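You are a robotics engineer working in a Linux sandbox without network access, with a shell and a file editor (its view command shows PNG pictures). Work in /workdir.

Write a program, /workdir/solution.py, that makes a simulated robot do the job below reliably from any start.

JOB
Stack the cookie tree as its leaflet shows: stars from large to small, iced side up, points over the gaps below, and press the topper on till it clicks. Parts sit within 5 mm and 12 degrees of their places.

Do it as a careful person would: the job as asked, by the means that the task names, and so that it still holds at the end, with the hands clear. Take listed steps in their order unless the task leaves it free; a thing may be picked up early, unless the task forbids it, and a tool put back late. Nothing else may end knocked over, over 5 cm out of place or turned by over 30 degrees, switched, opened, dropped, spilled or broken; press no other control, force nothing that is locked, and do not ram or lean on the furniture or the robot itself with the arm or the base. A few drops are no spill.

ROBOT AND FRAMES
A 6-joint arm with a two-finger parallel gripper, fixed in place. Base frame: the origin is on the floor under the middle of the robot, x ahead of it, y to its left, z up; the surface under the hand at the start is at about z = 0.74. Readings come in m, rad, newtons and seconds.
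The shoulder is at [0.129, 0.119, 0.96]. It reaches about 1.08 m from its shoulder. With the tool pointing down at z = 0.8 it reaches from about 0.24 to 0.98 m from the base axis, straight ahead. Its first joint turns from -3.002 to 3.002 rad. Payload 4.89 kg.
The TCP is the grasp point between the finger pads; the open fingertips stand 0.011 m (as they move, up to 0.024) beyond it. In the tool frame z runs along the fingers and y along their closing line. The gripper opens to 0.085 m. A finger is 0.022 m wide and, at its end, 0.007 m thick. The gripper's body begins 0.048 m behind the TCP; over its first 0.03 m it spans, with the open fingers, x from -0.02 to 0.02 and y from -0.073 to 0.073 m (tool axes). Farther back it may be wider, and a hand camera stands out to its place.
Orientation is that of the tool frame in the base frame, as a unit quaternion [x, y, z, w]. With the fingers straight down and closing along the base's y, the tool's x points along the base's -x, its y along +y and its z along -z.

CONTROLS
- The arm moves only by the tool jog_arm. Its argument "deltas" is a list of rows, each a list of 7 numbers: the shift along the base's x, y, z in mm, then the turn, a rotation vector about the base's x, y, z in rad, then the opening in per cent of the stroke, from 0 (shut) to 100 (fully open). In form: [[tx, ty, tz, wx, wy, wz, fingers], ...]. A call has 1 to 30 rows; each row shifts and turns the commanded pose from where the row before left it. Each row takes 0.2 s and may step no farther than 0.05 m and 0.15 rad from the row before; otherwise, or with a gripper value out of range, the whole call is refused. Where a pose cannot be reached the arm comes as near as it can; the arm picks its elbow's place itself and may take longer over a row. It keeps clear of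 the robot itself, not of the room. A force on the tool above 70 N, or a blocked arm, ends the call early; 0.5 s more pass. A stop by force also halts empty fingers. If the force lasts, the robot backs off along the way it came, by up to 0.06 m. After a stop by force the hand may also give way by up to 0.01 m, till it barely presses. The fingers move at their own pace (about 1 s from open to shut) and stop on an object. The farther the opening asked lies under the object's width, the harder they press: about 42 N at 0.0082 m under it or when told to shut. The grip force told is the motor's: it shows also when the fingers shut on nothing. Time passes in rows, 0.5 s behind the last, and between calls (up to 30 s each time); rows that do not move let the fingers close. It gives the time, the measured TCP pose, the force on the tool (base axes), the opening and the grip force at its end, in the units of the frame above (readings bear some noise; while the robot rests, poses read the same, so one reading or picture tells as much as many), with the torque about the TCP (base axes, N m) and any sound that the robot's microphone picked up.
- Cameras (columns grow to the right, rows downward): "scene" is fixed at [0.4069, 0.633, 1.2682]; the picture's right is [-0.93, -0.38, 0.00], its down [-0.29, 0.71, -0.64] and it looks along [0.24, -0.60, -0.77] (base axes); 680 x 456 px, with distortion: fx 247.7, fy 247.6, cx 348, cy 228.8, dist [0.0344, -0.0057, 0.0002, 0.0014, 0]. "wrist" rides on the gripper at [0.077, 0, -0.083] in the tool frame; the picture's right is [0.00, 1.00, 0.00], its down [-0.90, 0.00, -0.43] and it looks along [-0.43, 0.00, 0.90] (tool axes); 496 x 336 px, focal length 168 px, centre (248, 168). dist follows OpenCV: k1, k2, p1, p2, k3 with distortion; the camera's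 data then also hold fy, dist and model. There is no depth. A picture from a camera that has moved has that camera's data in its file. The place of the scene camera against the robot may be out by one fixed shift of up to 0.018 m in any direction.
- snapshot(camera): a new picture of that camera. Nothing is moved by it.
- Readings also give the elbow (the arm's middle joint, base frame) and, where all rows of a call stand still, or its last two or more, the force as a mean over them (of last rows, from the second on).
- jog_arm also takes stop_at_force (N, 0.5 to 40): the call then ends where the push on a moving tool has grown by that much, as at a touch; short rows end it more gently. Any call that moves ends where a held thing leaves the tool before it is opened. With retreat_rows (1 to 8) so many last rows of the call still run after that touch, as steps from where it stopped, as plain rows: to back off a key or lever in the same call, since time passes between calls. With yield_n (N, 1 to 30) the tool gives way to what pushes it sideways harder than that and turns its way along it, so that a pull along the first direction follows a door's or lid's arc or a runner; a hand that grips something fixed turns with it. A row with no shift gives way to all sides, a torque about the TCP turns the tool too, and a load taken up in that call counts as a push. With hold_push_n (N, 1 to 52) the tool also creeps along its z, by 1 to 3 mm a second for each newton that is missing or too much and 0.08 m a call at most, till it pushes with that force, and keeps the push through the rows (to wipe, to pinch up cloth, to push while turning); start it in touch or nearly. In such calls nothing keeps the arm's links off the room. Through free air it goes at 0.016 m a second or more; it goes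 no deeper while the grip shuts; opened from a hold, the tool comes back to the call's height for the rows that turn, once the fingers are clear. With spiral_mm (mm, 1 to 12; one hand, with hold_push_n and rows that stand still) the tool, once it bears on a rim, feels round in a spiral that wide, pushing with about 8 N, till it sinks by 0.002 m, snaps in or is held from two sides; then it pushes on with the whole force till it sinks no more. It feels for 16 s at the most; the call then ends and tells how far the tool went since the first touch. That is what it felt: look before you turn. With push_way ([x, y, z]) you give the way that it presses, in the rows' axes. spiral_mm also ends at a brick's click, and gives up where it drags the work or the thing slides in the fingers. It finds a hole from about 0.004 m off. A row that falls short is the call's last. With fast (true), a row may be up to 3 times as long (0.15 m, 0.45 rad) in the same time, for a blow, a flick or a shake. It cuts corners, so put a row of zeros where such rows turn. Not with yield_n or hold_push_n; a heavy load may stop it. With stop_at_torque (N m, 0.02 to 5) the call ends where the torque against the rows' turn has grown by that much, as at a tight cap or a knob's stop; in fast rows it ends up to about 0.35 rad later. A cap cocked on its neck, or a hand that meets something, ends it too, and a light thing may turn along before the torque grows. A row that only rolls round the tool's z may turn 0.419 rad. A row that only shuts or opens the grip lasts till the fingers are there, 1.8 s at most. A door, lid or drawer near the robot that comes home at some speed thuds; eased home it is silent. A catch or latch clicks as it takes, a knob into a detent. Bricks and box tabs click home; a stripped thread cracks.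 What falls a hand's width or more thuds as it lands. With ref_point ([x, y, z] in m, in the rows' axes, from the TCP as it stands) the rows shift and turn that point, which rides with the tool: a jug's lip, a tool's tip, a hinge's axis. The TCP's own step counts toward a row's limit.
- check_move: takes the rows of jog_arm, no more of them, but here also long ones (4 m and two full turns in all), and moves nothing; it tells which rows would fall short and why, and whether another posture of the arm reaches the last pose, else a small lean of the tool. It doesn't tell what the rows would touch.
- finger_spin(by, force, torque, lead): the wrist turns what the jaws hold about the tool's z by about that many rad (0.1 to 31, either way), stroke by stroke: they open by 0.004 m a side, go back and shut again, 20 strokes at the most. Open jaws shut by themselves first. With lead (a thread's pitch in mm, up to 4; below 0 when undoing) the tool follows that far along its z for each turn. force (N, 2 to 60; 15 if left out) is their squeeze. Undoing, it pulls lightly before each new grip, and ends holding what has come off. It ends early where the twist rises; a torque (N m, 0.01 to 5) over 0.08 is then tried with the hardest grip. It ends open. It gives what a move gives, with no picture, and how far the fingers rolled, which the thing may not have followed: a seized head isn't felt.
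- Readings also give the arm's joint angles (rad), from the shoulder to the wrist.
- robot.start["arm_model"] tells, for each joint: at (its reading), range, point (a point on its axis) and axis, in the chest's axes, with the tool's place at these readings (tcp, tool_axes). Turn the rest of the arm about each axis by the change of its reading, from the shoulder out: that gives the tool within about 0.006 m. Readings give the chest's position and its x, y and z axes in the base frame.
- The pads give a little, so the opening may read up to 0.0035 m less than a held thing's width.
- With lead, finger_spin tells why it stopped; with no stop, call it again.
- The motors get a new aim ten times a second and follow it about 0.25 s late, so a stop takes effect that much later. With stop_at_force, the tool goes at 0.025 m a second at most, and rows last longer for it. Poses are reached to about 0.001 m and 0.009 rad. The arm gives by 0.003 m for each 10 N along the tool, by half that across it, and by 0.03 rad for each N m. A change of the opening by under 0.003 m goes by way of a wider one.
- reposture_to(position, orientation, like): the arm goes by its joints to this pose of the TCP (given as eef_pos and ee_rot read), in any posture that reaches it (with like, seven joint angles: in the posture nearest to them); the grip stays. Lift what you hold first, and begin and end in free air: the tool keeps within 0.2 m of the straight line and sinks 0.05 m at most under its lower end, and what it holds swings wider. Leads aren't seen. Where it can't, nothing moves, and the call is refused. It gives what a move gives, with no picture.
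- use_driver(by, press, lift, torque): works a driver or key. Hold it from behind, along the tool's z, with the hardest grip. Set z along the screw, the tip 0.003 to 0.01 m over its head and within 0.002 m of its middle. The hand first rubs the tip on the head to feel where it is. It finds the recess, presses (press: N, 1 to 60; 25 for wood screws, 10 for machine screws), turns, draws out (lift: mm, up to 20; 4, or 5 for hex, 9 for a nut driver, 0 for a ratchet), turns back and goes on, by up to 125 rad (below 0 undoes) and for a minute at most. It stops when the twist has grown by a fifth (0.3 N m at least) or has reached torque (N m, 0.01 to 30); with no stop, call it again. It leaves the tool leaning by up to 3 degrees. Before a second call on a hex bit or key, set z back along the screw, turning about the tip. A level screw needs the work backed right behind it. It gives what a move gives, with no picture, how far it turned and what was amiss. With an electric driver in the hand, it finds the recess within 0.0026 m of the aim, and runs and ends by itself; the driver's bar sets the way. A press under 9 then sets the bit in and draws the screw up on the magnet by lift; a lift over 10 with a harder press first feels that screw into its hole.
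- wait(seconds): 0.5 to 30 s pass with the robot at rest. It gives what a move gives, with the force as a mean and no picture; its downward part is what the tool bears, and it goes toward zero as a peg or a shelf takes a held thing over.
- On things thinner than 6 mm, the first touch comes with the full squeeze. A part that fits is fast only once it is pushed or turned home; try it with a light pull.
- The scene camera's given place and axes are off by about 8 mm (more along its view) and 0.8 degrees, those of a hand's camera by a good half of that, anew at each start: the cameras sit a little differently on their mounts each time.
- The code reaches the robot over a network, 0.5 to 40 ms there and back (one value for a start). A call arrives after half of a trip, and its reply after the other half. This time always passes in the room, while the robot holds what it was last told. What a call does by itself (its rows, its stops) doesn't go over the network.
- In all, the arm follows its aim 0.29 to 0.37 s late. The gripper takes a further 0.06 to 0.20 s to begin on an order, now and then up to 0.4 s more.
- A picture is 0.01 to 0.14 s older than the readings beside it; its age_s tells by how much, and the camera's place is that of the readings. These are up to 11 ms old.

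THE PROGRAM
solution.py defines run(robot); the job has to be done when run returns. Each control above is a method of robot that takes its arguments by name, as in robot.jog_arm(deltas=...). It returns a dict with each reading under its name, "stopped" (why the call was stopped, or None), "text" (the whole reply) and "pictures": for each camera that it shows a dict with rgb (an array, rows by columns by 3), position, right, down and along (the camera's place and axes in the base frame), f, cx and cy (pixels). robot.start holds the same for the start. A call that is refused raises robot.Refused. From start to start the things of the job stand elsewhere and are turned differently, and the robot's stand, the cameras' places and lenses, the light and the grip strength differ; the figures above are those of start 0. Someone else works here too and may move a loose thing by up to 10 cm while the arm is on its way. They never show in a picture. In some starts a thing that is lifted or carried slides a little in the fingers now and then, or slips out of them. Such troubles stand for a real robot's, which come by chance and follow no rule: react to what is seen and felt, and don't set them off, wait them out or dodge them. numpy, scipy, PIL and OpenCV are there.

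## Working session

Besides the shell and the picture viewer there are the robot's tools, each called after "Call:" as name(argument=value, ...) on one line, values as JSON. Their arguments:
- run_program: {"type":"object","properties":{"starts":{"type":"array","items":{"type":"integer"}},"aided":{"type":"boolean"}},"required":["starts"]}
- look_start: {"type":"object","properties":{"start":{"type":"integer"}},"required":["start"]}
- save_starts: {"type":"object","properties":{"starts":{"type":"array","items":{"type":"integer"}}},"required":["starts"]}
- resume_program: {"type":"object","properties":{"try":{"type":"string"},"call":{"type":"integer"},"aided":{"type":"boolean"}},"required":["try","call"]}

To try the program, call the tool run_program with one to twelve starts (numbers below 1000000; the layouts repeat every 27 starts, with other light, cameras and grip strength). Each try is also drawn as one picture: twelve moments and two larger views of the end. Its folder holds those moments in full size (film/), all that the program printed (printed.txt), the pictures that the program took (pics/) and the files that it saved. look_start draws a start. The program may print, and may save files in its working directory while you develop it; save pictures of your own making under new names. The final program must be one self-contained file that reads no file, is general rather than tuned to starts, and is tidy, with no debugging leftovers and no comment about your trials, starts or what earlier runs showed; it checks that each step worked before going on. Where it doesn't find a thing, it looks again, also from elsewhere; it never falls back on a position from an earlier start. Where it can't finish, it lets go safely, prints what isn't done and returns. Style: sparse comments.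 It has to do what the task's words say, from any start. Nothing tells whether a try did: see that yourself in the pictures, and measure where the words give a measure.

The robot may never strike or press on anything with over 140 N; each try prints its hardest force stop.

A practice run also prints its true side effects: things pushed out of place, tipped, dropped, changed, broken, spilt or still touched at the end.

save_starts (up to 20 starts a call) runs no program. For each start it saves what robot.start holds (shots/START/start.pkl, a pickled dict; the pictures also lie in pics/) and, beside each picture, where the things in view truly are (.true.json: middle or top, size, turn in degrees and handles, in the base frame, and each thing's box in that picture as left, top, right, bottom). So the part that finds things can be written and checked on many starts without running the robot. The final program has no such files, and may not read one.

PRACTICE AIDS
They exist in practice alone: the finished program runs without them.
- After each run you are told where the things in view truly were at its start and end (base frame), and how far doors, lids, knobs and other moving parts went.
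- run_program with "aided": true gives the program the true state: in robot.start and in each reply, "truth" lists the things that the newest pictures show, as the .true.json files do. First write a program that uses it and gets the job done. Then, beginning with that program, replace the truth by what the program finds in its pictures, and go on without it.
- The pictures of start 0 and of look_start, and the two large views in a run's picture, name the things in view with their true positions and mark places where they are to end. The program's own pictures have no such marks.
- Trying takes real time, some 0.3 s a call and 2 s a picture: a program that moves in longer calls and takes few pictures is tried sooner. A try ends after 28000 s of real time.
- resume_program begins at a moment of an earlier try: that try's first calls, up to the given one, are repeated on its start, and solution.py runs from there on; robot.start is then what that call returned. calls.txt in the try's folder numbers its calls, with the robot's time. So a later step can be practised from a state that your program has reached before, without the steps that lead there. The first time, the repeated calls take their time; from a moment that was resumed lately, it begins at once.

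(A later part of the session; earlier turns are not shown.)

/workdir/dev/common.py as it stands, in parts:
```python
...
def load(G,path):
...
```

Call:
run_program(starts=[108,109,110,111,112,113,114,115,116,117,118,119])

```text
start 108: the program ran to its end; ended at 845 s after 484 calls; force stops 0; side effects: none; picture: runs/051_start108/film.png
truly, at the start (base frame, m): tree stand middle [0.688, 0.242, 0.849], turned 73.0 degrees; fondant ring middle [0.538, 0.403, 0.745], turned -68.0 degrees; star cookie middle [0.89, 0.529, 0.754], turned -176.0 degrees; fondant ring middle [0.82, 0.215, 0.745], turned -80.0 degrees; star cookie middle [0.915, -0.162, 0.754], turned -141.0 degrees; fondant ring middle [0.664, 0.678, 0.745], turned -15.0 degrees; star cookie middle [0.892, 0.107, 0.752], turned -18.0 degrees; fondant ring middle [0.665, 0.618, 0.753], turned 112.0 degrees; star cookie middle [0.884, 0.412, 0.754], turned -14.0 degrees; fondant ring middle [0.587, 0.44, 0.745], turned 71.0 degrees; star cookie middle [0.784, -0.124, 0.754], turned 8.0 degrees; fondant ring middle [0.767, -0.046, 0.753], turned 57.0 degrees; star cookie middle [0.563, 0.529, 0.746], turned 22.0 degrees; fondant ring middle [0.612, -0.05, 0.745], turned 66.0 degrees; star cookie middle [0.731, 0.685, 0.746], turned 17.0 degrees; fondant ring middle [0.587, -0.14, 0.745], turned 144.0 degrees
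truly, at the end (base frame, m): tree stand middle [0.688, 0.242, 0.849], turned 73.0 degrees; fondant ring middle [0.688, 0.241, 0.881], turned -98.0 degrees; star cookie middle [0.689, 0.242, 0.779], turned -150.0 degrees; fondant ring middle [0.688, 0.243, 0.927], turned -126.0 degrees; star cookie middle [0.689, 0.241, 0.802], turned -120.0 degrees; star cookie middle [0.689, 0.241, 0.824], turned -30.0 degrees; star cookie middle [0.688, 0.241, 0.847], turned -60.0 degrees; star cookie middle [0.688, 0.242, 0.87], turned 30.0 degrees; star cookie middle [0.688, 0.242, 0.893], turned 0.0 degrees; fondant ring middle [0.688, 0.241, 0.904], turned 66.0 degrees; star cookie middle [0.687, 0.241, 0.916], turned -30.0 degrees; star cookie middle [0.688, 0.242, 0.939], turned -60.0 degrees; sugar topper middle [0.688, 0.242, 0.97], turned 90.0 degrees
Trying again: the 54 mm star is not where it was.

start 109: the program ran to its end; ended at 969 s after 505 calls; force stops 0; side effects: none; picture: runs/051_start109/film.png
truly, at the start (base frame, m): tree stand middle [0.784, 0.033, 0.849], turned -87.0 degrees; fondant ring middle [0.724, 0.185, 0.753], turned 32.0 degrees; star cookie middle [0.783, 0.44, 0.753], turned -155.0 degrees; fondant ring middle [0.912, 0.308, 0.753], turned -141.0 degrees; star cookie middle [1.031, -0.283, 0.751], turned 108.0 degrees; fondant ring middle [0.888, 0.405, 0.753], turned 17.0 degrees; star cookie middle [0.948, -0.112, 0.754], turned 17.0 degrees; fondant ring middle [0.622, 0.287, 0.75], turned -21.0 degrees; star cookie middle [0.944, 0.068, 0.746], turned 127.0 degrees; fondant ring middle [0.56, -0.193, 0.745], turned 154.0 degrees; star cookie middle [0.844, -0.278, 0.754], turned 43.0 degrees;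 fondant ring middle [0.66, -0.067, 0.745], turned 10.0 degrees; star cookie middle [0.857, 0.193, 0.754], turned -48.0 degrees; fondant ring middle [0.7, -0.226, 0.752], turned -84.0 degrees; star cookie middle [0.74, 0.294, 0.754], turned 89.0 degrees; fondant ring middle [0.728, -0.377, 0.745], turned 115.0 degrees
truly, at the end (base frame, m): tree stand middle [0.784, 0.033, 0.849], turned -87.0 degrees; star cookie middle [0.785, 0.032, 0.779], turned 150.0 degrees; star cookie middle [0.784, 0.033, 0.802], turned -180.0 degrees; star cookie middle [0.783, 0.032, 0.824], turned 30.0 degrees; star cookie middle [0.783, 0.032, 0.847], turned 60.0 degrees; star cookie middle [0.783, 0.033, 0.87], turned 90.0 degrees; star cookie middle [0.783, 0.033, 0.893], turned -59.0 degrees; star cookie middle [0.784, 0.033, 0.916], turned 90.0 degrees; star cookie middle [0.784, 0.033, 0.939], turned 180.0 degrees; sugar topper middle [0.784, 0.033, 0.97], turned -90.0 degrees
Trying again: stopped in row 13: the held thing left the tool.

start 110: the program ran to its end; ended at 844 s after 467 calls; force stops 0; side effects: none; picture: runs/051_start110/film.png
truly, at the start (base frame, m): tree stand middle [0.65, 0.19, 0.849], turned -90.0 degrees; fondant ring middle [0.47, 0.44, 0.745], turned 173.0 degrees; star cookie middle [0.76, 0.527, 0.754], turned -136.0 degrees; fondant ring middle [0.417, 0.32, 0.745], turned 160.0 degrees; star cookie middle [0.78, -0.188, 0.754], turned 93.0 degrees; fondant ring middle [0.516, 0.088, 0.745], turned 36.0 degrees; star cookie middle [0.815, -0.034, 0.754], turned -92.0 degrees; fondant ring middle [0.849, 0.14, 0.745], turned 106.0 degrees; star cookie middle [0.81, 0.262, 0.75], turned 34.0 degrees;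 fondant ring middle [0.519, -0.164, 0.745], turned 100.0 degrees; star cookie middle [0.678, -0.017, 0.754], turned -121.0 degrees; fondant ring middle [0.445, 0.253, 0.745], turned -90.0 degrees; star cookie middle [0.611, 0.41, 0.754], turned -17.0 degrees; fondant ring middle [0.695, -0.248, 0.745], turned -98.0 degrees; star cookie middle [0.498, 0.592, 0.746], turned 20.0 degrees; fondant ring middle [0.667, -0.1, 0.753], turned 79.0 degrees
truly, at the end (base frame, m): tree stand middle [0.65, 0.19, 0.849], turned -90.0 degrees; star cookie middle [0.651, 0.19, 0.779], turned -150.0 degrees; star cookie middle [0.65, 0.19, 0.802], turned 120.0 degrees; star cookie middle [0.65, 0.189, 0.824], turned -90.0 degrees; fondant ring middle [0.65, 0.19, 0.927], turned 114.0 degrees; star cookie middle [0.65, 0.189, 0.847], turned 120.0 degrees; fondant ring middle [0.649, 0.19, 0.904], turned 137.0 degrees; star cookie middle [0.65, 0.19, 0.87], turned -90.0 degrees; star cookie middle [0.65, 0.189, 0.893], turned -60.0 degrees; star cookie middle [0.65, 0.19, 0.916], turned -30.0 degrees; star cookie middle [0.65, 0.189, 0.939], turned 0.0 degrees; sugar topper middle [0.65, 0.19, 0.97], turned 90.0 degrees

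start 111: the program ran to its end; ended at 1044 s after 580 calls; force stops 0; side effects: none; picture: runs/051_start111/film.png
truly, at the start (base frame, m): tree stand middle [0.668, 0.244, 0.849], turned -82.0 degrees; fondant ring middle [0.7, 0.519, 0.753], turned 147.0 degrees; star cookie middle [0.729, 0.653, 0.751], turned -151.0 degrees; fondant ring middle [0.473, 0.377, 0.745], turned -136.0 degrees; star cookie middle [0.758, -0.177, 0.754], turned -105.0 degrees; fondant ring middle [0.559, 0.495, 0.753], turned -64.0 degrees; star cookie middle [0.813, 0.071, 0.754], turned 89.0 degrees; fondant ring middle [0.528, 0.431, 0.745], turned 77.0 degrees; star cookie middle [0.799, 0.435, 0.754], turned 14.0 degrees; fondant ring middle [0.824, 0.302, 0.745], turned 38.0 degrees; star cookie middle [0.589, -0.178, 0.751], turned -94.0 degrees; fondant ring middle [0.641, -0.094, 0.753], turned -21.0 degrees; star cookie middle [0.479, 0.26, 0.746], turned -55.0 degrees; fondant ring middle [0.465, 0.041, 0.745], turned 82.0 degrees; star cookie middle [0.439, 0.587, 0.746], turned 94.0 degrees; fondant ring middle [0.836, -0.073, 0.751], turned -78.0 degrees
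truly, at the end (base frame, m): tree stand middle [0.668, 0.244, 0.849], turned -82.0 degrees; star cookie middle [0.669, 0.244, 0.779], turned 150.0 degrees; star cookie middle [0.668, 0.244, 0.802], turned -60.0 degrees; star cookie middle [0.669, 0.244, 0.824], turned 90.0 degrees; star cookie middle [0.669, 0.244, 0.847], turned 60.0 degrees; star cookie middle [0.668, 0.243, 0.87], turned -31.0 degrees; star cookie middle [0.669, 0.244, 0.893], turned -60.0 degrees; star cookie middle [0.668, 0.244, 0.916], turned 30.0 degrees; star cookie middle [0.668, 0.244, 0.939], turned 1.0 degrees; sugar topper middle [0.668, 0.244, 0.97], turned 90.0 degrees
Trying again: the fingers missed the ring.
Trying again: the ring is not where it was.
Trying again: stopped in row 11: the held thing left the tool.
Trying again: stopped in row 13: the held thing left the tool.

start 112: the program ran to its end; ended at 864 s after 488 calls; force stops 0; side effects: none; picture: runs/051_start112/film.png
truly, at the start (base frame, m): tree stand middle [0.7, 0.19, 0.849], turned -90.0 degrees; fondant ring middle [0.629, 0.569, 0.753], turned -37.0 degrees; star cookie middle [0.884, 0.566, 0.754], turned 101.0 degrees; fondant ring middle [0.491, 0.318, 0.745], turned 77.0 degrees; star cookie middle [0.886, -0.157, 0.754], turned -134.0 degrees; fondant ring middle [0.537, 0.263, 0.745], turned -169.0 degrees; star cookie middle [0.858, 0.066, 0.754], turned 8.0 degrees; fondant ring middle [0.59, 0.239, 0.745], turned -41.0 degrees; star cookie middle [0.737, 0.399, 0.754], turned -50.0 degrees; fondant ring middle [0.554, -0.159, 0.745], turned 122.0 degrees; star cookie middle [0.725, -0.14, 0.754], turned 9.0 degrees; fondant ring middle [0.485, -0.151, 0.745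], turned -31.0 degrees; star cookie middle [0.566, 0.147, 0.746], turned 76.0 degrees; fondant ring middle [0.854, 0.216, 0.745], turned -118.0 degrees; star cookie middle [0.873, 0.366, 0.754], turned 16.0 degrees; fondant ring middle [0.632, -0.197, 0.75], turned -170.0 degrees
truly, at the end (base frame, m): tree stand middle [0.7, 0.19, 0.849], turned -90.0 degrees; star cookie middle [0.7, 0.191, 0.779], turned 90.0 degrees; star cookie middle [0.7, 0.19, 0.802], turned -120.0 degrees; star cookie middle [0.701, 0.191, 0.824], turned 30.0 degrees; star cookie middle [0.7, 0.19, 0.847], turned -60.0 degrees; star cookie middle [0.7, 0.191, 0.87], turned 30.0 degrees; star cookie middle [0.7, 0.19, 0.893], turned 59.0 degrees; star cookie middle [0.699, 0.189, 0.916], turned -30.0 degrees; star cookie middle [0.699, 0.19, 0.939], turned 120.0 degrees; sugar topper middle [0.7, 0.19, 0.97], turned -90.0 degrees

start 113: the program ran to its end; ended at 923 s after 500 calls; force stops 0; side effects: none; picture: runs/051_start113/film.png
truly, at the start (base frame, m): tree stand middle [0.641, 0.181, 0.849], turned -94.0 degrees; fondant ring middle [0.516, 0.483, 0.745], turned -49.0 degrees; star cookie middle [0.788, 0.584, 0.752], turned 7.0 degrees; fondant ring middle [0.812, 0.457, 0.753], turned -180.0 degrees; star cookie middle [0.85, -0.189, 0.754], turned 60.0 degrees; fondant ring middle [0.756, 0.256, 0.745], turned 100.0 degrees; star cookie middle [0.683, -0.209, 0.752], turned 99.0 degrees; fondant ring middle [0.406, 0.274, 0.745], turned -149.0 degrees; star cookie middle [0.831, 0.356, 0.754], turned 91.0 degrees; fondant ring middle [0.475, 0.307, 0.745], turned -94.0 degrees; star cookie middle [0.381, -0.045, 0.746], turned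 57.0 degrees; fondant ring middle [0.416, 0.032, 0.745], turned -2.0 degrees; star cookie middle [0.675, 0.35, 0.754], turned 32.0 degrees; fondant ring middle [0.666, 0.069, 0.753], turned 140.0 degrees; star cookie middle [0.424, 0.456, 0.746], turned -177.0 degrees; fondant ring middle [0.651, -0.035, 0.753], turned 107.0 degrees
truly, at the end (base frame, m): tree stand middle [0.641, 0.181, 0.849], turned -94.0 degrees; star cookie middle [0.642, 0.181, 0.779], turned -30.0 degrees; star cookie middle [0.641, 0.181, 0.802], turned 120.0 degrees; fondant ring middle [0.642, 0.181, 0.927], turned 5.0 degrees; star cookie middle [0.642, 0.181, 0.824], turned 90.0 degrees; star cookie middle [0.642, 0.181, 0.847], turned 119.0 degrees; star cookie middle [0.642, 0.182, 0.87], turned 30.0 degrees; star cookie middle [0.642, 0.181, 0.893], turned 0.0 degrees; star cookie middle [0.642, 0.182, 0.916], turned 150.0 degrees; star cookie middle [0.641, 0.181, 0.939], turned -180.0 degrees; sugar topper middle [0.641, 0.181, 0.97], turned 90.0 degrees
Trying again: stopped in row 15: the held thing left the tool.

start 114: the program ran to its end; ended at 884 s after 495 calls; force stops 0; side effects: none; picture: runs/051_start114/film.png
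truly, at the start (base frame, m): tree stand middle [0.622, 0.184, 0.849], turned 88.0 degrees; fondant ring middle [0.752, 0.524, 0.753], turned 82.0 degrees; star cookie middle [0.594, 0.431, 0.753], turned 164.0 degrees; fondant ring middle [0.901, 0.63, 0.745], turned -49.0 degrees; star cookie middle [0.605, -0.202, 0.746], turned 128.0 degrees; fondant ring middle [0.606, 0.325, 0.753], turned 84.0 degrees; star cookie middle [0.794, 0.019, 0.754], turned -92.0 degrees; fondant ring middle [0.8, 0.633, 0.745], turned 128.0 degrees; star cookie middle [0.867, 0.178, 0.746], turned 13.0 degrees; fondant ring middle [0.916, -0.163, 0.753], turned -38.0 degrees; star cookie middle [0.783, -0.209, 0.751], turned 20.0 degrees; fondant ring middle [0.832, -0.082, 0.753], turned 45.0 degrees; star cookie middle [0.9, 0.278, 0.751], turned 178.0 degrees; fondant ring middle [0.885, 0.027, 0.753], turned 160.0 degrees; star cookie middle [0.718, 0.444, 0.754], turned 84.0 degrees; fondant ring middle [0.596, 0.069, 0.745], turned 104.0 degrees
truly, at the end (base frame, m): tree stand middle [0.622, 0.184, 0.849], turned 88.0 degrees; star cookie middle [0.623, 0.184, 0.779], turned 150.0 degrees; star cookie middle [0.622, 0.184, 0.802], turned 180.0 degrees; star cookie middle [0.622, 0.183, 0.824], turned -90.0 degrees; star cookie middle [0.622, 0.184, 0.847], turned 0.0 degrees; star cookie middle [0.621, 0.183, 0.87], turned 30.0 degrees; star cookie middle [0.623, 0.183, 0.893], turned 179.0 degrees; star cookie middle [0.622, 0.183, 0.916], turned 90.0 degrees; star cookie middle [0.622, 0.183, 0.939], turned 180.0 degrees; sugar topper middle [0.622, 0.184, 0.97], turned -90.0 degrees
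Trying again: the fingers missed the 94 mm star.
Trying again: the 94 mm star is not where it was.

start 115: the program ran to its end; ended at 904 s after 468 calls; force stops 0; side effects: none; picture: runs/051_start115/film.png
truly, at the start (base frame, m): tree stand middle [0.525, 0.245, 0.849], turned 174.0 degrees; fondant ring middle [0.688, 0.272, 0.745], turned -134.0 degrees; star cookie middle [0.769, 0.56, 0.754], turned -134.0 degrees; fondant ring middle [0.533, 0.422, 0.753], turned -93.0 degrees; star cookie middle [0.791, -0.117, 0.754], turned 81.0 degrees; fondant ring middle [0.6, 0.376, 0.753], turned 27.0 degrees; star cookie middle [0.77, 0.123, 0.754], turned -78.0 degrees; fondant ring middle [0.773, 0.313, 0.745], turned 95.0 degrees; star cookie middle [0.765, 0.414, 0.754], turned -148.0 degrees; fondant ring middle [0.655, 0.203, 0.745], turned -39.0 degrees; star cookie middle [0.364, 0.032, 0.746], turned 29.0 degrees; fondant ring middle [0.455, 0.061, 0.745], turned -90.0 degrees; star cookie middle [0.427, 0.586, 0.746], turned -106.0 degrees; fondant ring middle [0.631, -0.025, 0.753], turned -8.0 degrees; star cookie middle [0.596, 0.625, 0.753], turned 93.0 degrees; fondant ring middle [0.615, 0.063, 0.753], turned 10.0 degrees
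truly, at the end (base frame, m): tree stand middle [0.525, 0.245, 0.849], turned 174.0 degrees; fondant ring middle [0.525, 0.245, 0.927], turned -173.0 degrees; star cookie middle [0.526, 0.245, 0.779], turned -150.0 degrees; star cookie middle [0.525, 0.245, 0.802], turned 120.0 degrees; star cookie middle [0.525, 0.245, 0.824], turned -90.0 degrees; star cookie middle [0.526, 0.245, 0.847], turned 180.0 degrees; star cookie middle [0.525, 0.245, 0.87], turned -30.0 degrees; star cookie middle [0.525, 0.245, 0.893], turned -120.0 degrees; star cookie middle [0.526, 0.244, 0.916], turned 30.0 degrees; star cookie middle [0.525, 0.246, 0.939], turned -120.0 degrees; sugar topper middle [0.525, 0.245, 0.97], turned -90.0 degrees

start 116: the program ran to its end; ended at 853 s after 464 calls; force stops 0; side effects: none; picture: runs/051_start116/film.png
truly, at the start (base frame, m): tree stand middle [0.633, 0.045, 0.849], turned -92.0 degrees; fondant ring middle [0.553, 0.173, 0.753], turned 121.0 degrees; star cookie middle [0.858, 0.438, 0.746], turned -65.0 degrees; fondant ring middle [0.359, 0.139, 0.745], turned 136.0 degrees; star cookie middle [0.749, -0.287, 0.754], turned -160.0 degrees; fondant ring middle [0.751, 0.103, 0.745], turned 77.0 degrees; star cookie middle [0.706, -0.152, 0.754], turned 84.0 degrees; fondant ring middle [0.426, 0.173, 0.745], turned -91.0 degrees; star cookie middle [0.7, 0.227, 0.754], turned 2.0 degrees; fondant ring middle [0.456, -0.011, 0.745], turned -44.0 degrees; star cookie middle [0.41, -0.326, 0.746], turned -105.0 degrees; fondant ring middle [0.63, -0.33, 0.753], turned -112.0 degrees; star cookie middle [0.595, 0.328, 0.754], turned -98.0 degrees; fondant ring middle [0.614, -0.282, 0.753], turned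 -83.0 degrees; star cookie middle [0.411, 0.382, 0.746], turned 88.0 degrees; fondant ring middle [0.466, -0.208, 0.745], turned -76.0 degrees
truly, at the end (base frame, m): tree stand middle [0.633, 0.045, 0.849], turned -92.0 degrees; star cookie middle [0.633, 0.045, 0.779], turned -90.0 degrees; star cookie middle [0.633, 0.044, 0.802], turned -121.0 degrees; star cookie middle [0.633, 0.045, 0.824], turned 90.0 degrees; star cookie middle [0.632, 0.046, 0.847], turned 0.0 degrees; star cookie middle [0.633, 0.045, 0.87], turned -30.0 degrees; star cookie middle [0.632, 0.045, 0.893], turned -120.0 degrees; star cookie middle [0.632, 0.045, 0.916], turned 30.0 degrees; star cookie middle [0.632, 0.045, 0.939], turned 60.0 degrees; sugar topper middle [0.633, 0.045, 0.97], turned -90.0 degrees; pastry board middle [0.655, -0.205, 0.744], turned -90.0 degrees; pastry board middle [0.65, 0.297, 0.744], turned -91.0 degrees
Trying again: the ring is not where it was.

start 117: the program ran to its end; ended at 801 s after 426 calls; force stops 0; side effects: none; picture: runs/051_start117/film.png
truly, at the start (base frame, m): tree stand middle [0.65, 0.09, 0.849], turned -90.0 degrees; fondant ring middle [0.597, 0.308, 0.753], turned -29.0 degrees; star cookie middle [0.815, 0.416, 0.754], turned 141.0 degrees; fondant ring middle [0.405, 0.23, 0.745], turned 140.0 degrees; star cookie middle [0.489, -0.157, 0.746], turned 124.0 degrees; fondant ring middle [0.654, 0.318, 0.753], turned 36.0 degrees; star cookie middle [0.793, -0.001, 0.754], turned 172.0 degrees; fondant ring middle [0.503, 0.068, 0.745], turned 3.0 degrees; star cookie middle [0.8, 0.2, 0.754], turned 132.0 degrees; fondant ring middle [0.543, 0.156, 0.745], turned 158.0 degrees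; star cookie middle [0.421, 0.087, 0.746], turned 119.0 degrees; fondant ring middle [0.687, -0.064, 0.753], turned -99.0 degrees; star cookie middle [0.533, 0.265, 0.751], turned 89.0 degrees; fondant ring middle [0.778, -0.281, 0.751], turned -137.0 degrees; star cookie middle [0.686, 0.461, 0.753], turned 49.0 degrees; fondant ring middle [0.715, -0.282, 0.751], turned -71.0 degrees
truly, at the end (base frame, m): tree stand middle [0.65, 0.09, 0.849], turned -90.0 degrees; star cookie middle [0.65, 0.09, 0.779], turned 150.0 degrees; fondant ring middle [0.65, 0.089, 0.881], turned 115.0 degrees; star cookie middle [0.65, 0.089, 0.802], turned 180.0 degrees; star cookie middle [0.651, 0.09, 0.824], turned 151.0 degrees; star cookie middle [0.649, 0.09, 0.847], turned -180.0 degrees; star cookie middle [0.649, 0.09, 0.87], turned 150.0 degrees; star cookie middle [0.65, 0.09, 0.893], turned 59.0 degrees; fondant ring middle [0.649, 0.09, 0.904], turned -76.0 degrees; star cookie middle [0.65, 0.09, 0.916], turned 29.0 degrees; fondant ring middle [0.651, 0.09, 0.927], turned -7.0 degrees; star cookie middle [0.65, 0.089, 0.939], turned -120.0 degrees; sugar topper middle [0.65, 0.09, 0.97], turned 90.0 degrees; pastry board middle [0.702, 0.321, 0.744], turned -90.0 degrees

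start 118: the program ran to its end; ended at 1098 s after 618 calls; force stops 0; side effects: none; picture: runs/051_start118/film.png
truly, at the start (base frame, m): tree stand middle [0.591, 0.176, 0.849], turned -90.0 degrees; fondant ring middle [0.403, 0.475, 0.745], turned 78.0 degrees; star cookie middle [0.803, 0.517, 0.754], turned 157.0 degrees; fondant ring middle [0.599, 0.63, 0.745], turned -91.0 degrees; star cookie middle [0.69, -0.229, 0.754], turned -140.0 degrees; fondant ring middle [0.46, 0.376, 0.745], turned -42.0 degrees; star cookie middle [0.748, 0.136, 0.746], turned -86.0 degrees; fondant ring middle [0.407, 0.113, 0.745], turned 75.0 degrees; star cookie middle [0.721, 0.369, 0.754], turned -1.0 degrees; fondant ring middle [0.439, 0.305, 0.745], turned -110.0 degrees; star cookie middle [0.387, -0.107, 0.746], turned 80.0 degrees; fondant ring middle [0.66, 0.009, 0.753], turned 90.0 degrees; star cookie middle [0.609, 0.324, 0.754], turned 32.0 degrees; fondant ring middle [0.652, -0.054, 0.753], turned 145.0 degrees; star cookie middle [0.655, 0.51, 0.754], turned 33.0 degrees; fondant ring middle [0.509, -0.039, 0.751], turned -85.0 degrees
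truly, at the end (base frame, m): tree stand middle [0.591, 0.176, 0.849], turned -90.0 degrees; star cookie middle [0.591, 0.176, 0.779], turned 151.0 degrees; star cookie middle [0.591, 0.176, 0.802], turned -120.0 degrees; star cookie middle [0.592, 0.176, 0.824], turned -149.0 degrees; fondant ring middle [0.592, 0.177, 0.904], turned 101.0 degrees; star cookie middle [0.591, 0.176, 0.847], turned 0.0 degrees; star cookie middle [0.591, 0.175, 0.87], turned 30.0 degrees; star cookie middle [0.592, 0.176, 0.893], turned -4.0 degrees; star cookie middle [0.592, 0.176, 0.916], turned -30.0 degrees; fondant ring middle [0.592, 0.177, 0.927], turned -67.0 degrees; star cookie middle [0.591, 0.176, 0.939], turned -180.0 degrees; sugar topper middle [0.591, 0.176, 0.97], turned 90.0 degrees
Trying again: stopped in row 9: the held thing left the tool.
Trying again: stopped in row 8: the held thing left the tool.
Trying again: stopped in row 11: the held thing left the tool.

start 119: the program ran to its end; ended at 875 s after 470 calls; force stops 0; side effects: none; picture: runs/051_start119/film.png
truly, at the start (base frame, m): tree stand middle [0.65, 0.09, 0.849], turned -90.0 degrees; fondant ring middle [0.662, 0.335, 0.753], turned 156.0 degrees; star cookie middle [0.816, 0.482, 0.754], turned 75.0 degrees; fondant ring middle [0.679, 0.263, 0.753], turned -74.0 degrees; star cookie middle [0.853, -0.247, 0.754], turned 18.0 degrees; fondant ring middle [0.654, 0.529, 0.745], turned -110.0 degrees; star cookie middle [0.78, -0.085, 0.754], turned -37.0 degrees; fondant ring middle [0.545, 0.132, 0.745], turned 83.0 degrees; star cookie middle [0.79, 0.289, 0.754], turned 10.0 degrees; fondant ring middle [0.637, -0.047, 0.753], turned 164.0 degrees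; star cookie middle [0.474, -0.289, 0.746], turned 91.0 degrees; fondant ring middle [0.511, 0.026, 0.745], turned 160.0 degrees; star cookie middle [0.429, 0.083, 0.746], turned 39.0 degrees; fondant ring middle [0.595, -0.225, 0.753], turned 57.0 degrees; star cookie middle [0.432, 0.42, 0.746], turned 146.0 degrees; fondant ring middle [0.696, -0.367, 0.745], turned -150.0 degrees
truly, at the end (base frame, m): tree stand middle [0.65, 0.09, 0.849], turned -90.0 degrees; star cookie middle [0.651, 0.09, 0.779], turned 30.0 degrees; star cookie middle [0.65, 0.09, 0.802], turned 60.0 degrees; star cookie middle [0.65, 0.09, 0.824], turned -30.0 degrees; star cookie middle [0.65, 0.091, 0.847], turned 0.0 degrees; star cookie middle [0.651, 0.09, 0.87], turned 150.0 degrees; star cookie middle [0.65, 0.09, 0.893], turned 0.0 degrees; star cookie middle [0.651, 0.089, 0.916], turned 90.0 degrees; star cookie middle [0.65, 0.09, 0.939], turned -120.0 degrees; sugar topper middle [0.65, 0.09, 0.97], turned -90.0 degrees
```

```bash
cd /workdir; md5sum solution.py /tmp/clean_v9.py runs/051_start119/solution.py; for s in $(seq 108 119); do echo "$s: slips $(grep -c 'left the tool' runs/051_start$s/printed.txt) missed $(grep -c 'fingers missed' runs/051_start$s/printed.txt) notdone $(grep -c 'Not done' runs/051_start$s/printed.txt)"; done
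cat > dev/t83.py <<'E'
import sys, glob, json, numpy as np, cv2
XY={108:(.688,.242),109:(.784,.033),110:(.65,.19),111:(.668,.244),112:(.7,.19),113:(.641,.181),114:(.622,.184),115:(.525,.245),116:(.633,.045),117:(.65,.09),118:(.591,.176),119:(.65,.09)}
rows=[]
for s in map(int,sys.argv[1:]):
    x,y=XY[s]; C=[]
    fs=sorted(glob.glob('runs/051_start%d/pics/*_wrist.png'%s), key=lambda f:int(f.split('/')[-1].split('_')[0]))
    for f in fs[13:]:
        j=json.load(open(f[:-4]+'.json')); p=np.array(j['position']); a=np.array(j['along']); r=np.array(j['right']); d=np.array(j['down'])
        C.append((f,j,p,a,r,d))
    tiles=[]
    for f,j,p,a,r,d in C[-14:][::-1]:
        v=np.array([x,y,.88])-p
        if np.linalg.norm(v[:2])>.25 or v@a<.05: continue
        u=j['f']*np.array([v@r,v@d])/(v@a)+[j['cx'],j['cy']]
        if not (60<u[0]<436 and 50<u[1]<200): continue
        w=int(np.clip(30/(v@a),100,190))
        t=cv2.resize(cv2.getRectSubPix(cv2.imread(f),(w,w),(float(u[0]),float(u[1]))),(380,380),interpolation=cv2.INTER_CUBIC)
        cv2.putText(t,'%d:%s'%(s,f.split('/')[-1][:3]),(3,18),0,0.6,(0,255,255),2); tiles.append(t)
    tiles=(tiles[1:]+[np.zeros((380,380,3),np.uint8)]*5)[:5]
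    rows.append(np.hstack(tiles))
cv2.imwrite('pics/s6.png',np.vstack(rows))
E
python3 dev/t83.py 109 111 113 118
```

```text
dfeb767d081a30db19342add1dbabae0  solution.py
dfeb767d081a30db19342add1dbabae0  /tmp/clean_v9.py
dfeb767d081a30db19342add1dbabae0  runs/051_start119/solution.py
108: slips 0 missed 0 notdone 0
109: slips 1 missed 0 notdone 0
110: slips 0 missed 0 notdone 0
111: slips 2 missed 1 notdone 0
112: slips 0 missed 0 notdone 0
113: slips 1 missed 0 notdone 0
114: slips 0 missed 1 notdone 0
115: slips 0 missed 0 notdone 0
116: slips 0 missed 0 notdone 0
117: slips 0 missed 0 notdone 0
118: slips 3 missed 0 notdone 0
119: slips 0 missed 0 notdone 0
```

View /workdir/pics/s6.png

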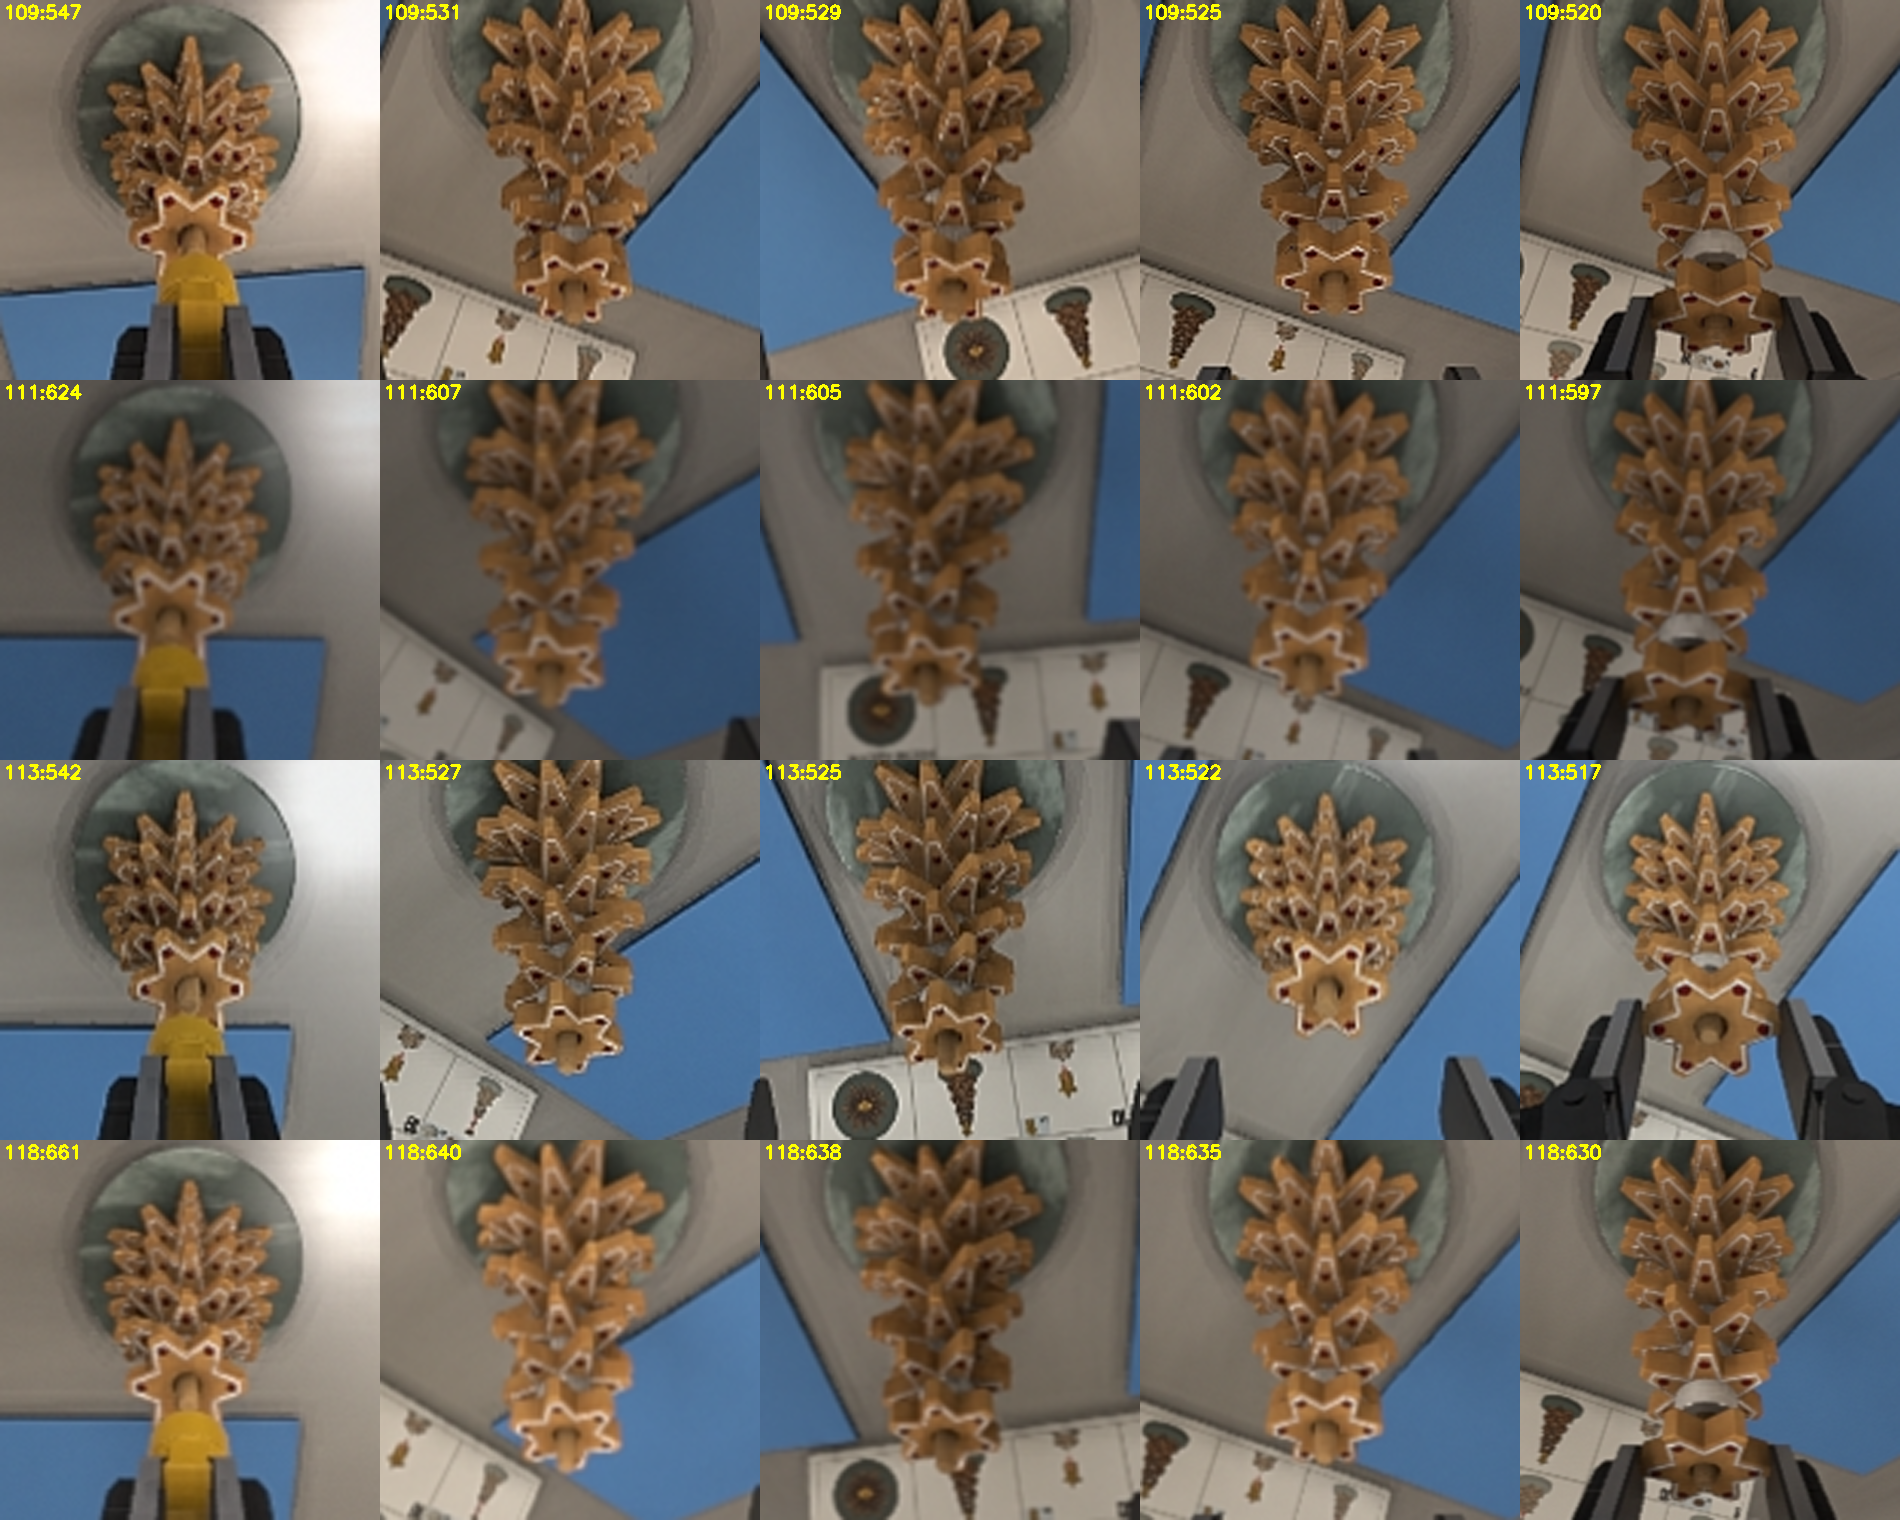

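```bash
cd /workdir; python3 dev/t83.py 108 110 112 114 115 116 117 119; python3 - <<'E'
import cv2, numpy as np, glob
im=cv2.imread('pics/s6.png'); t=[im[380*k:380*k+380,3*380:4*380] for k in range(8)]
top=np.vstack([np.hstack(t[:4]),np.hstack(t[4:])])
ends=[]
for s in range(108,120):
    e=cv2.resize(cv2.imread(sorted(glob.glob('runs/051_start%d/film/*.png'%s))[-1]),(380,255),interpolation=cv2.INTER_AREA); cv2.putText(e,str(s),(330,18),0,0.6,(0,255,255),2); ends.append(e)
cv2.imwrite('pics/s6.png',np.vstack([top]+[np.hstack(ends[k:k+4]) for k in (0,4,8)]))
E
```

```text
(no output)
```

View /workdir/pics/s6.png

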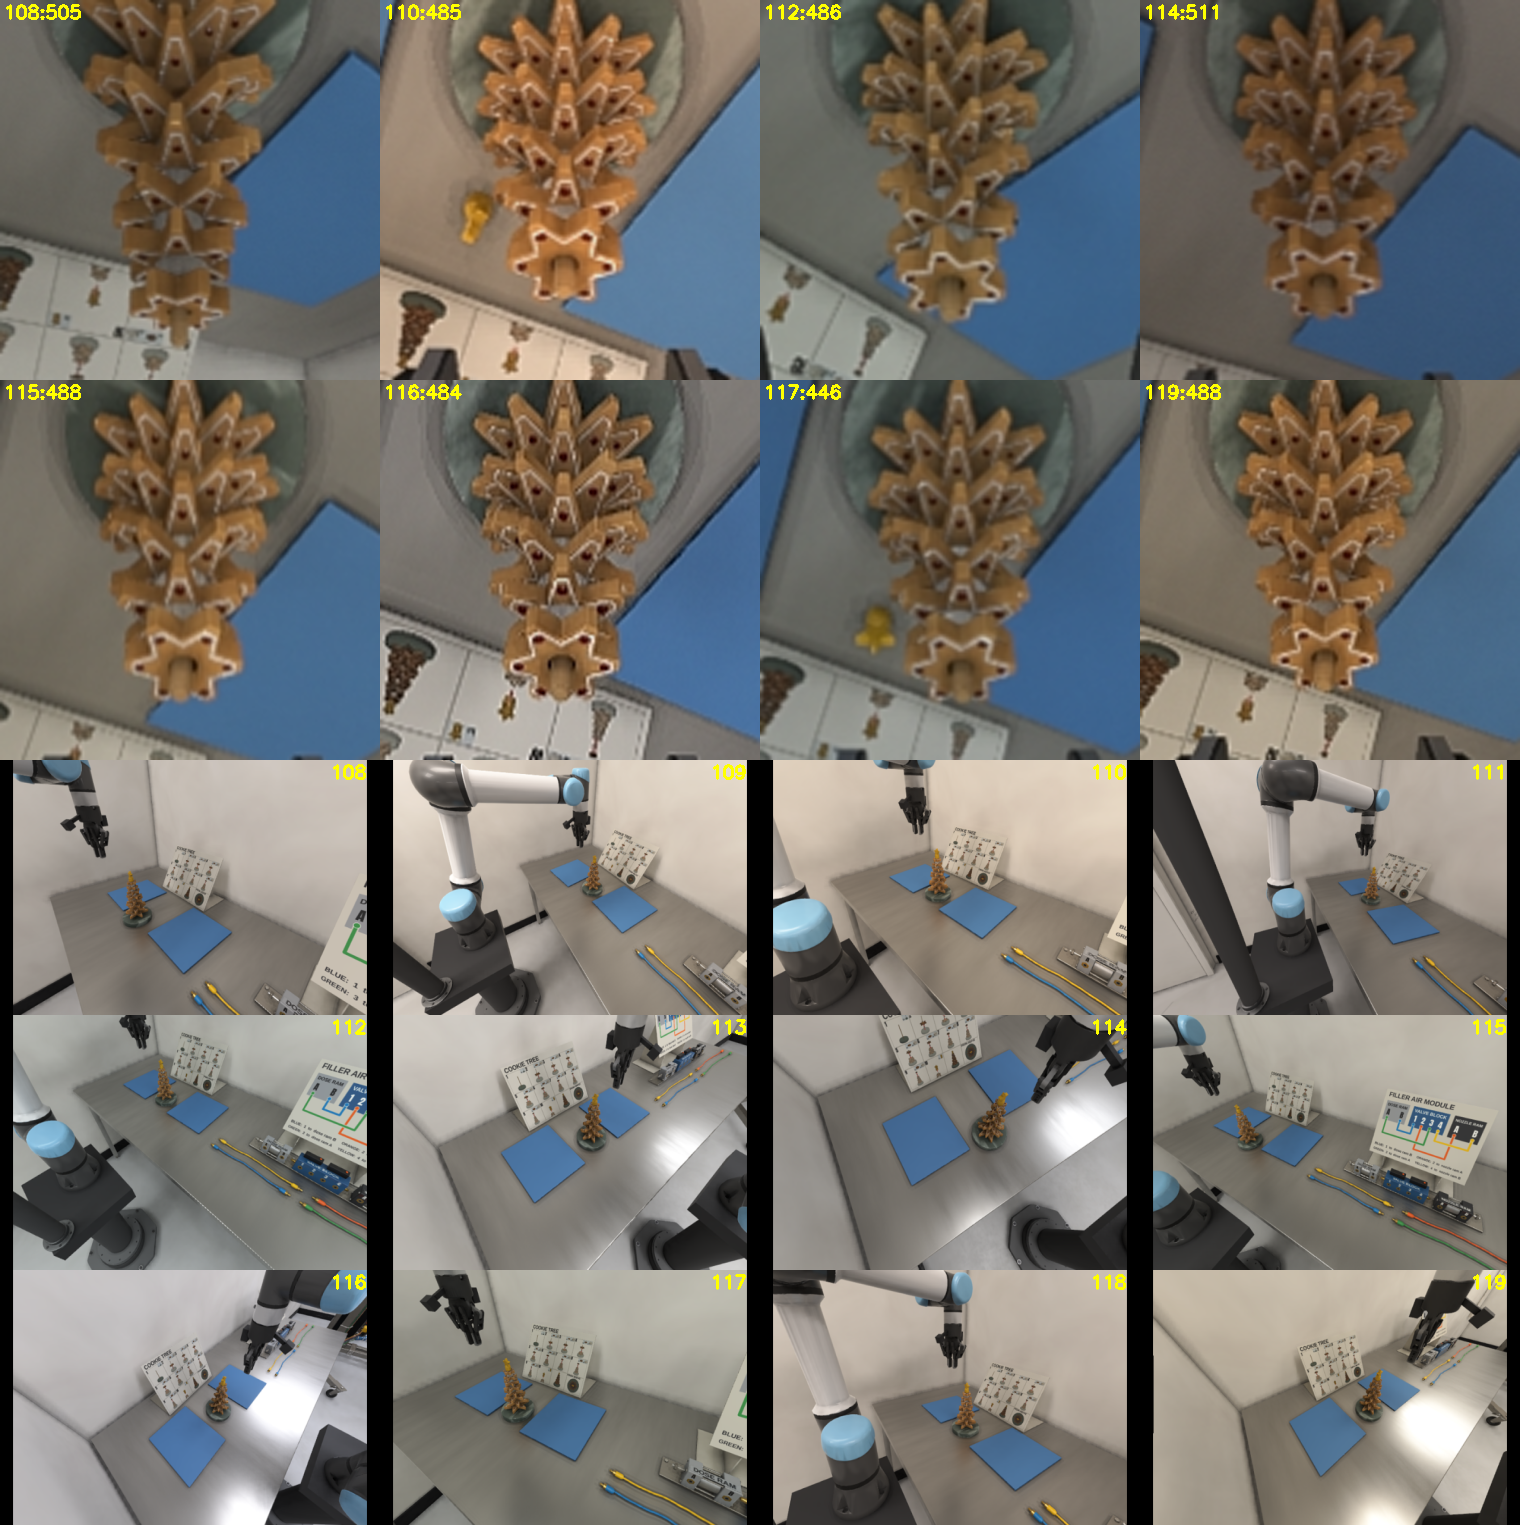

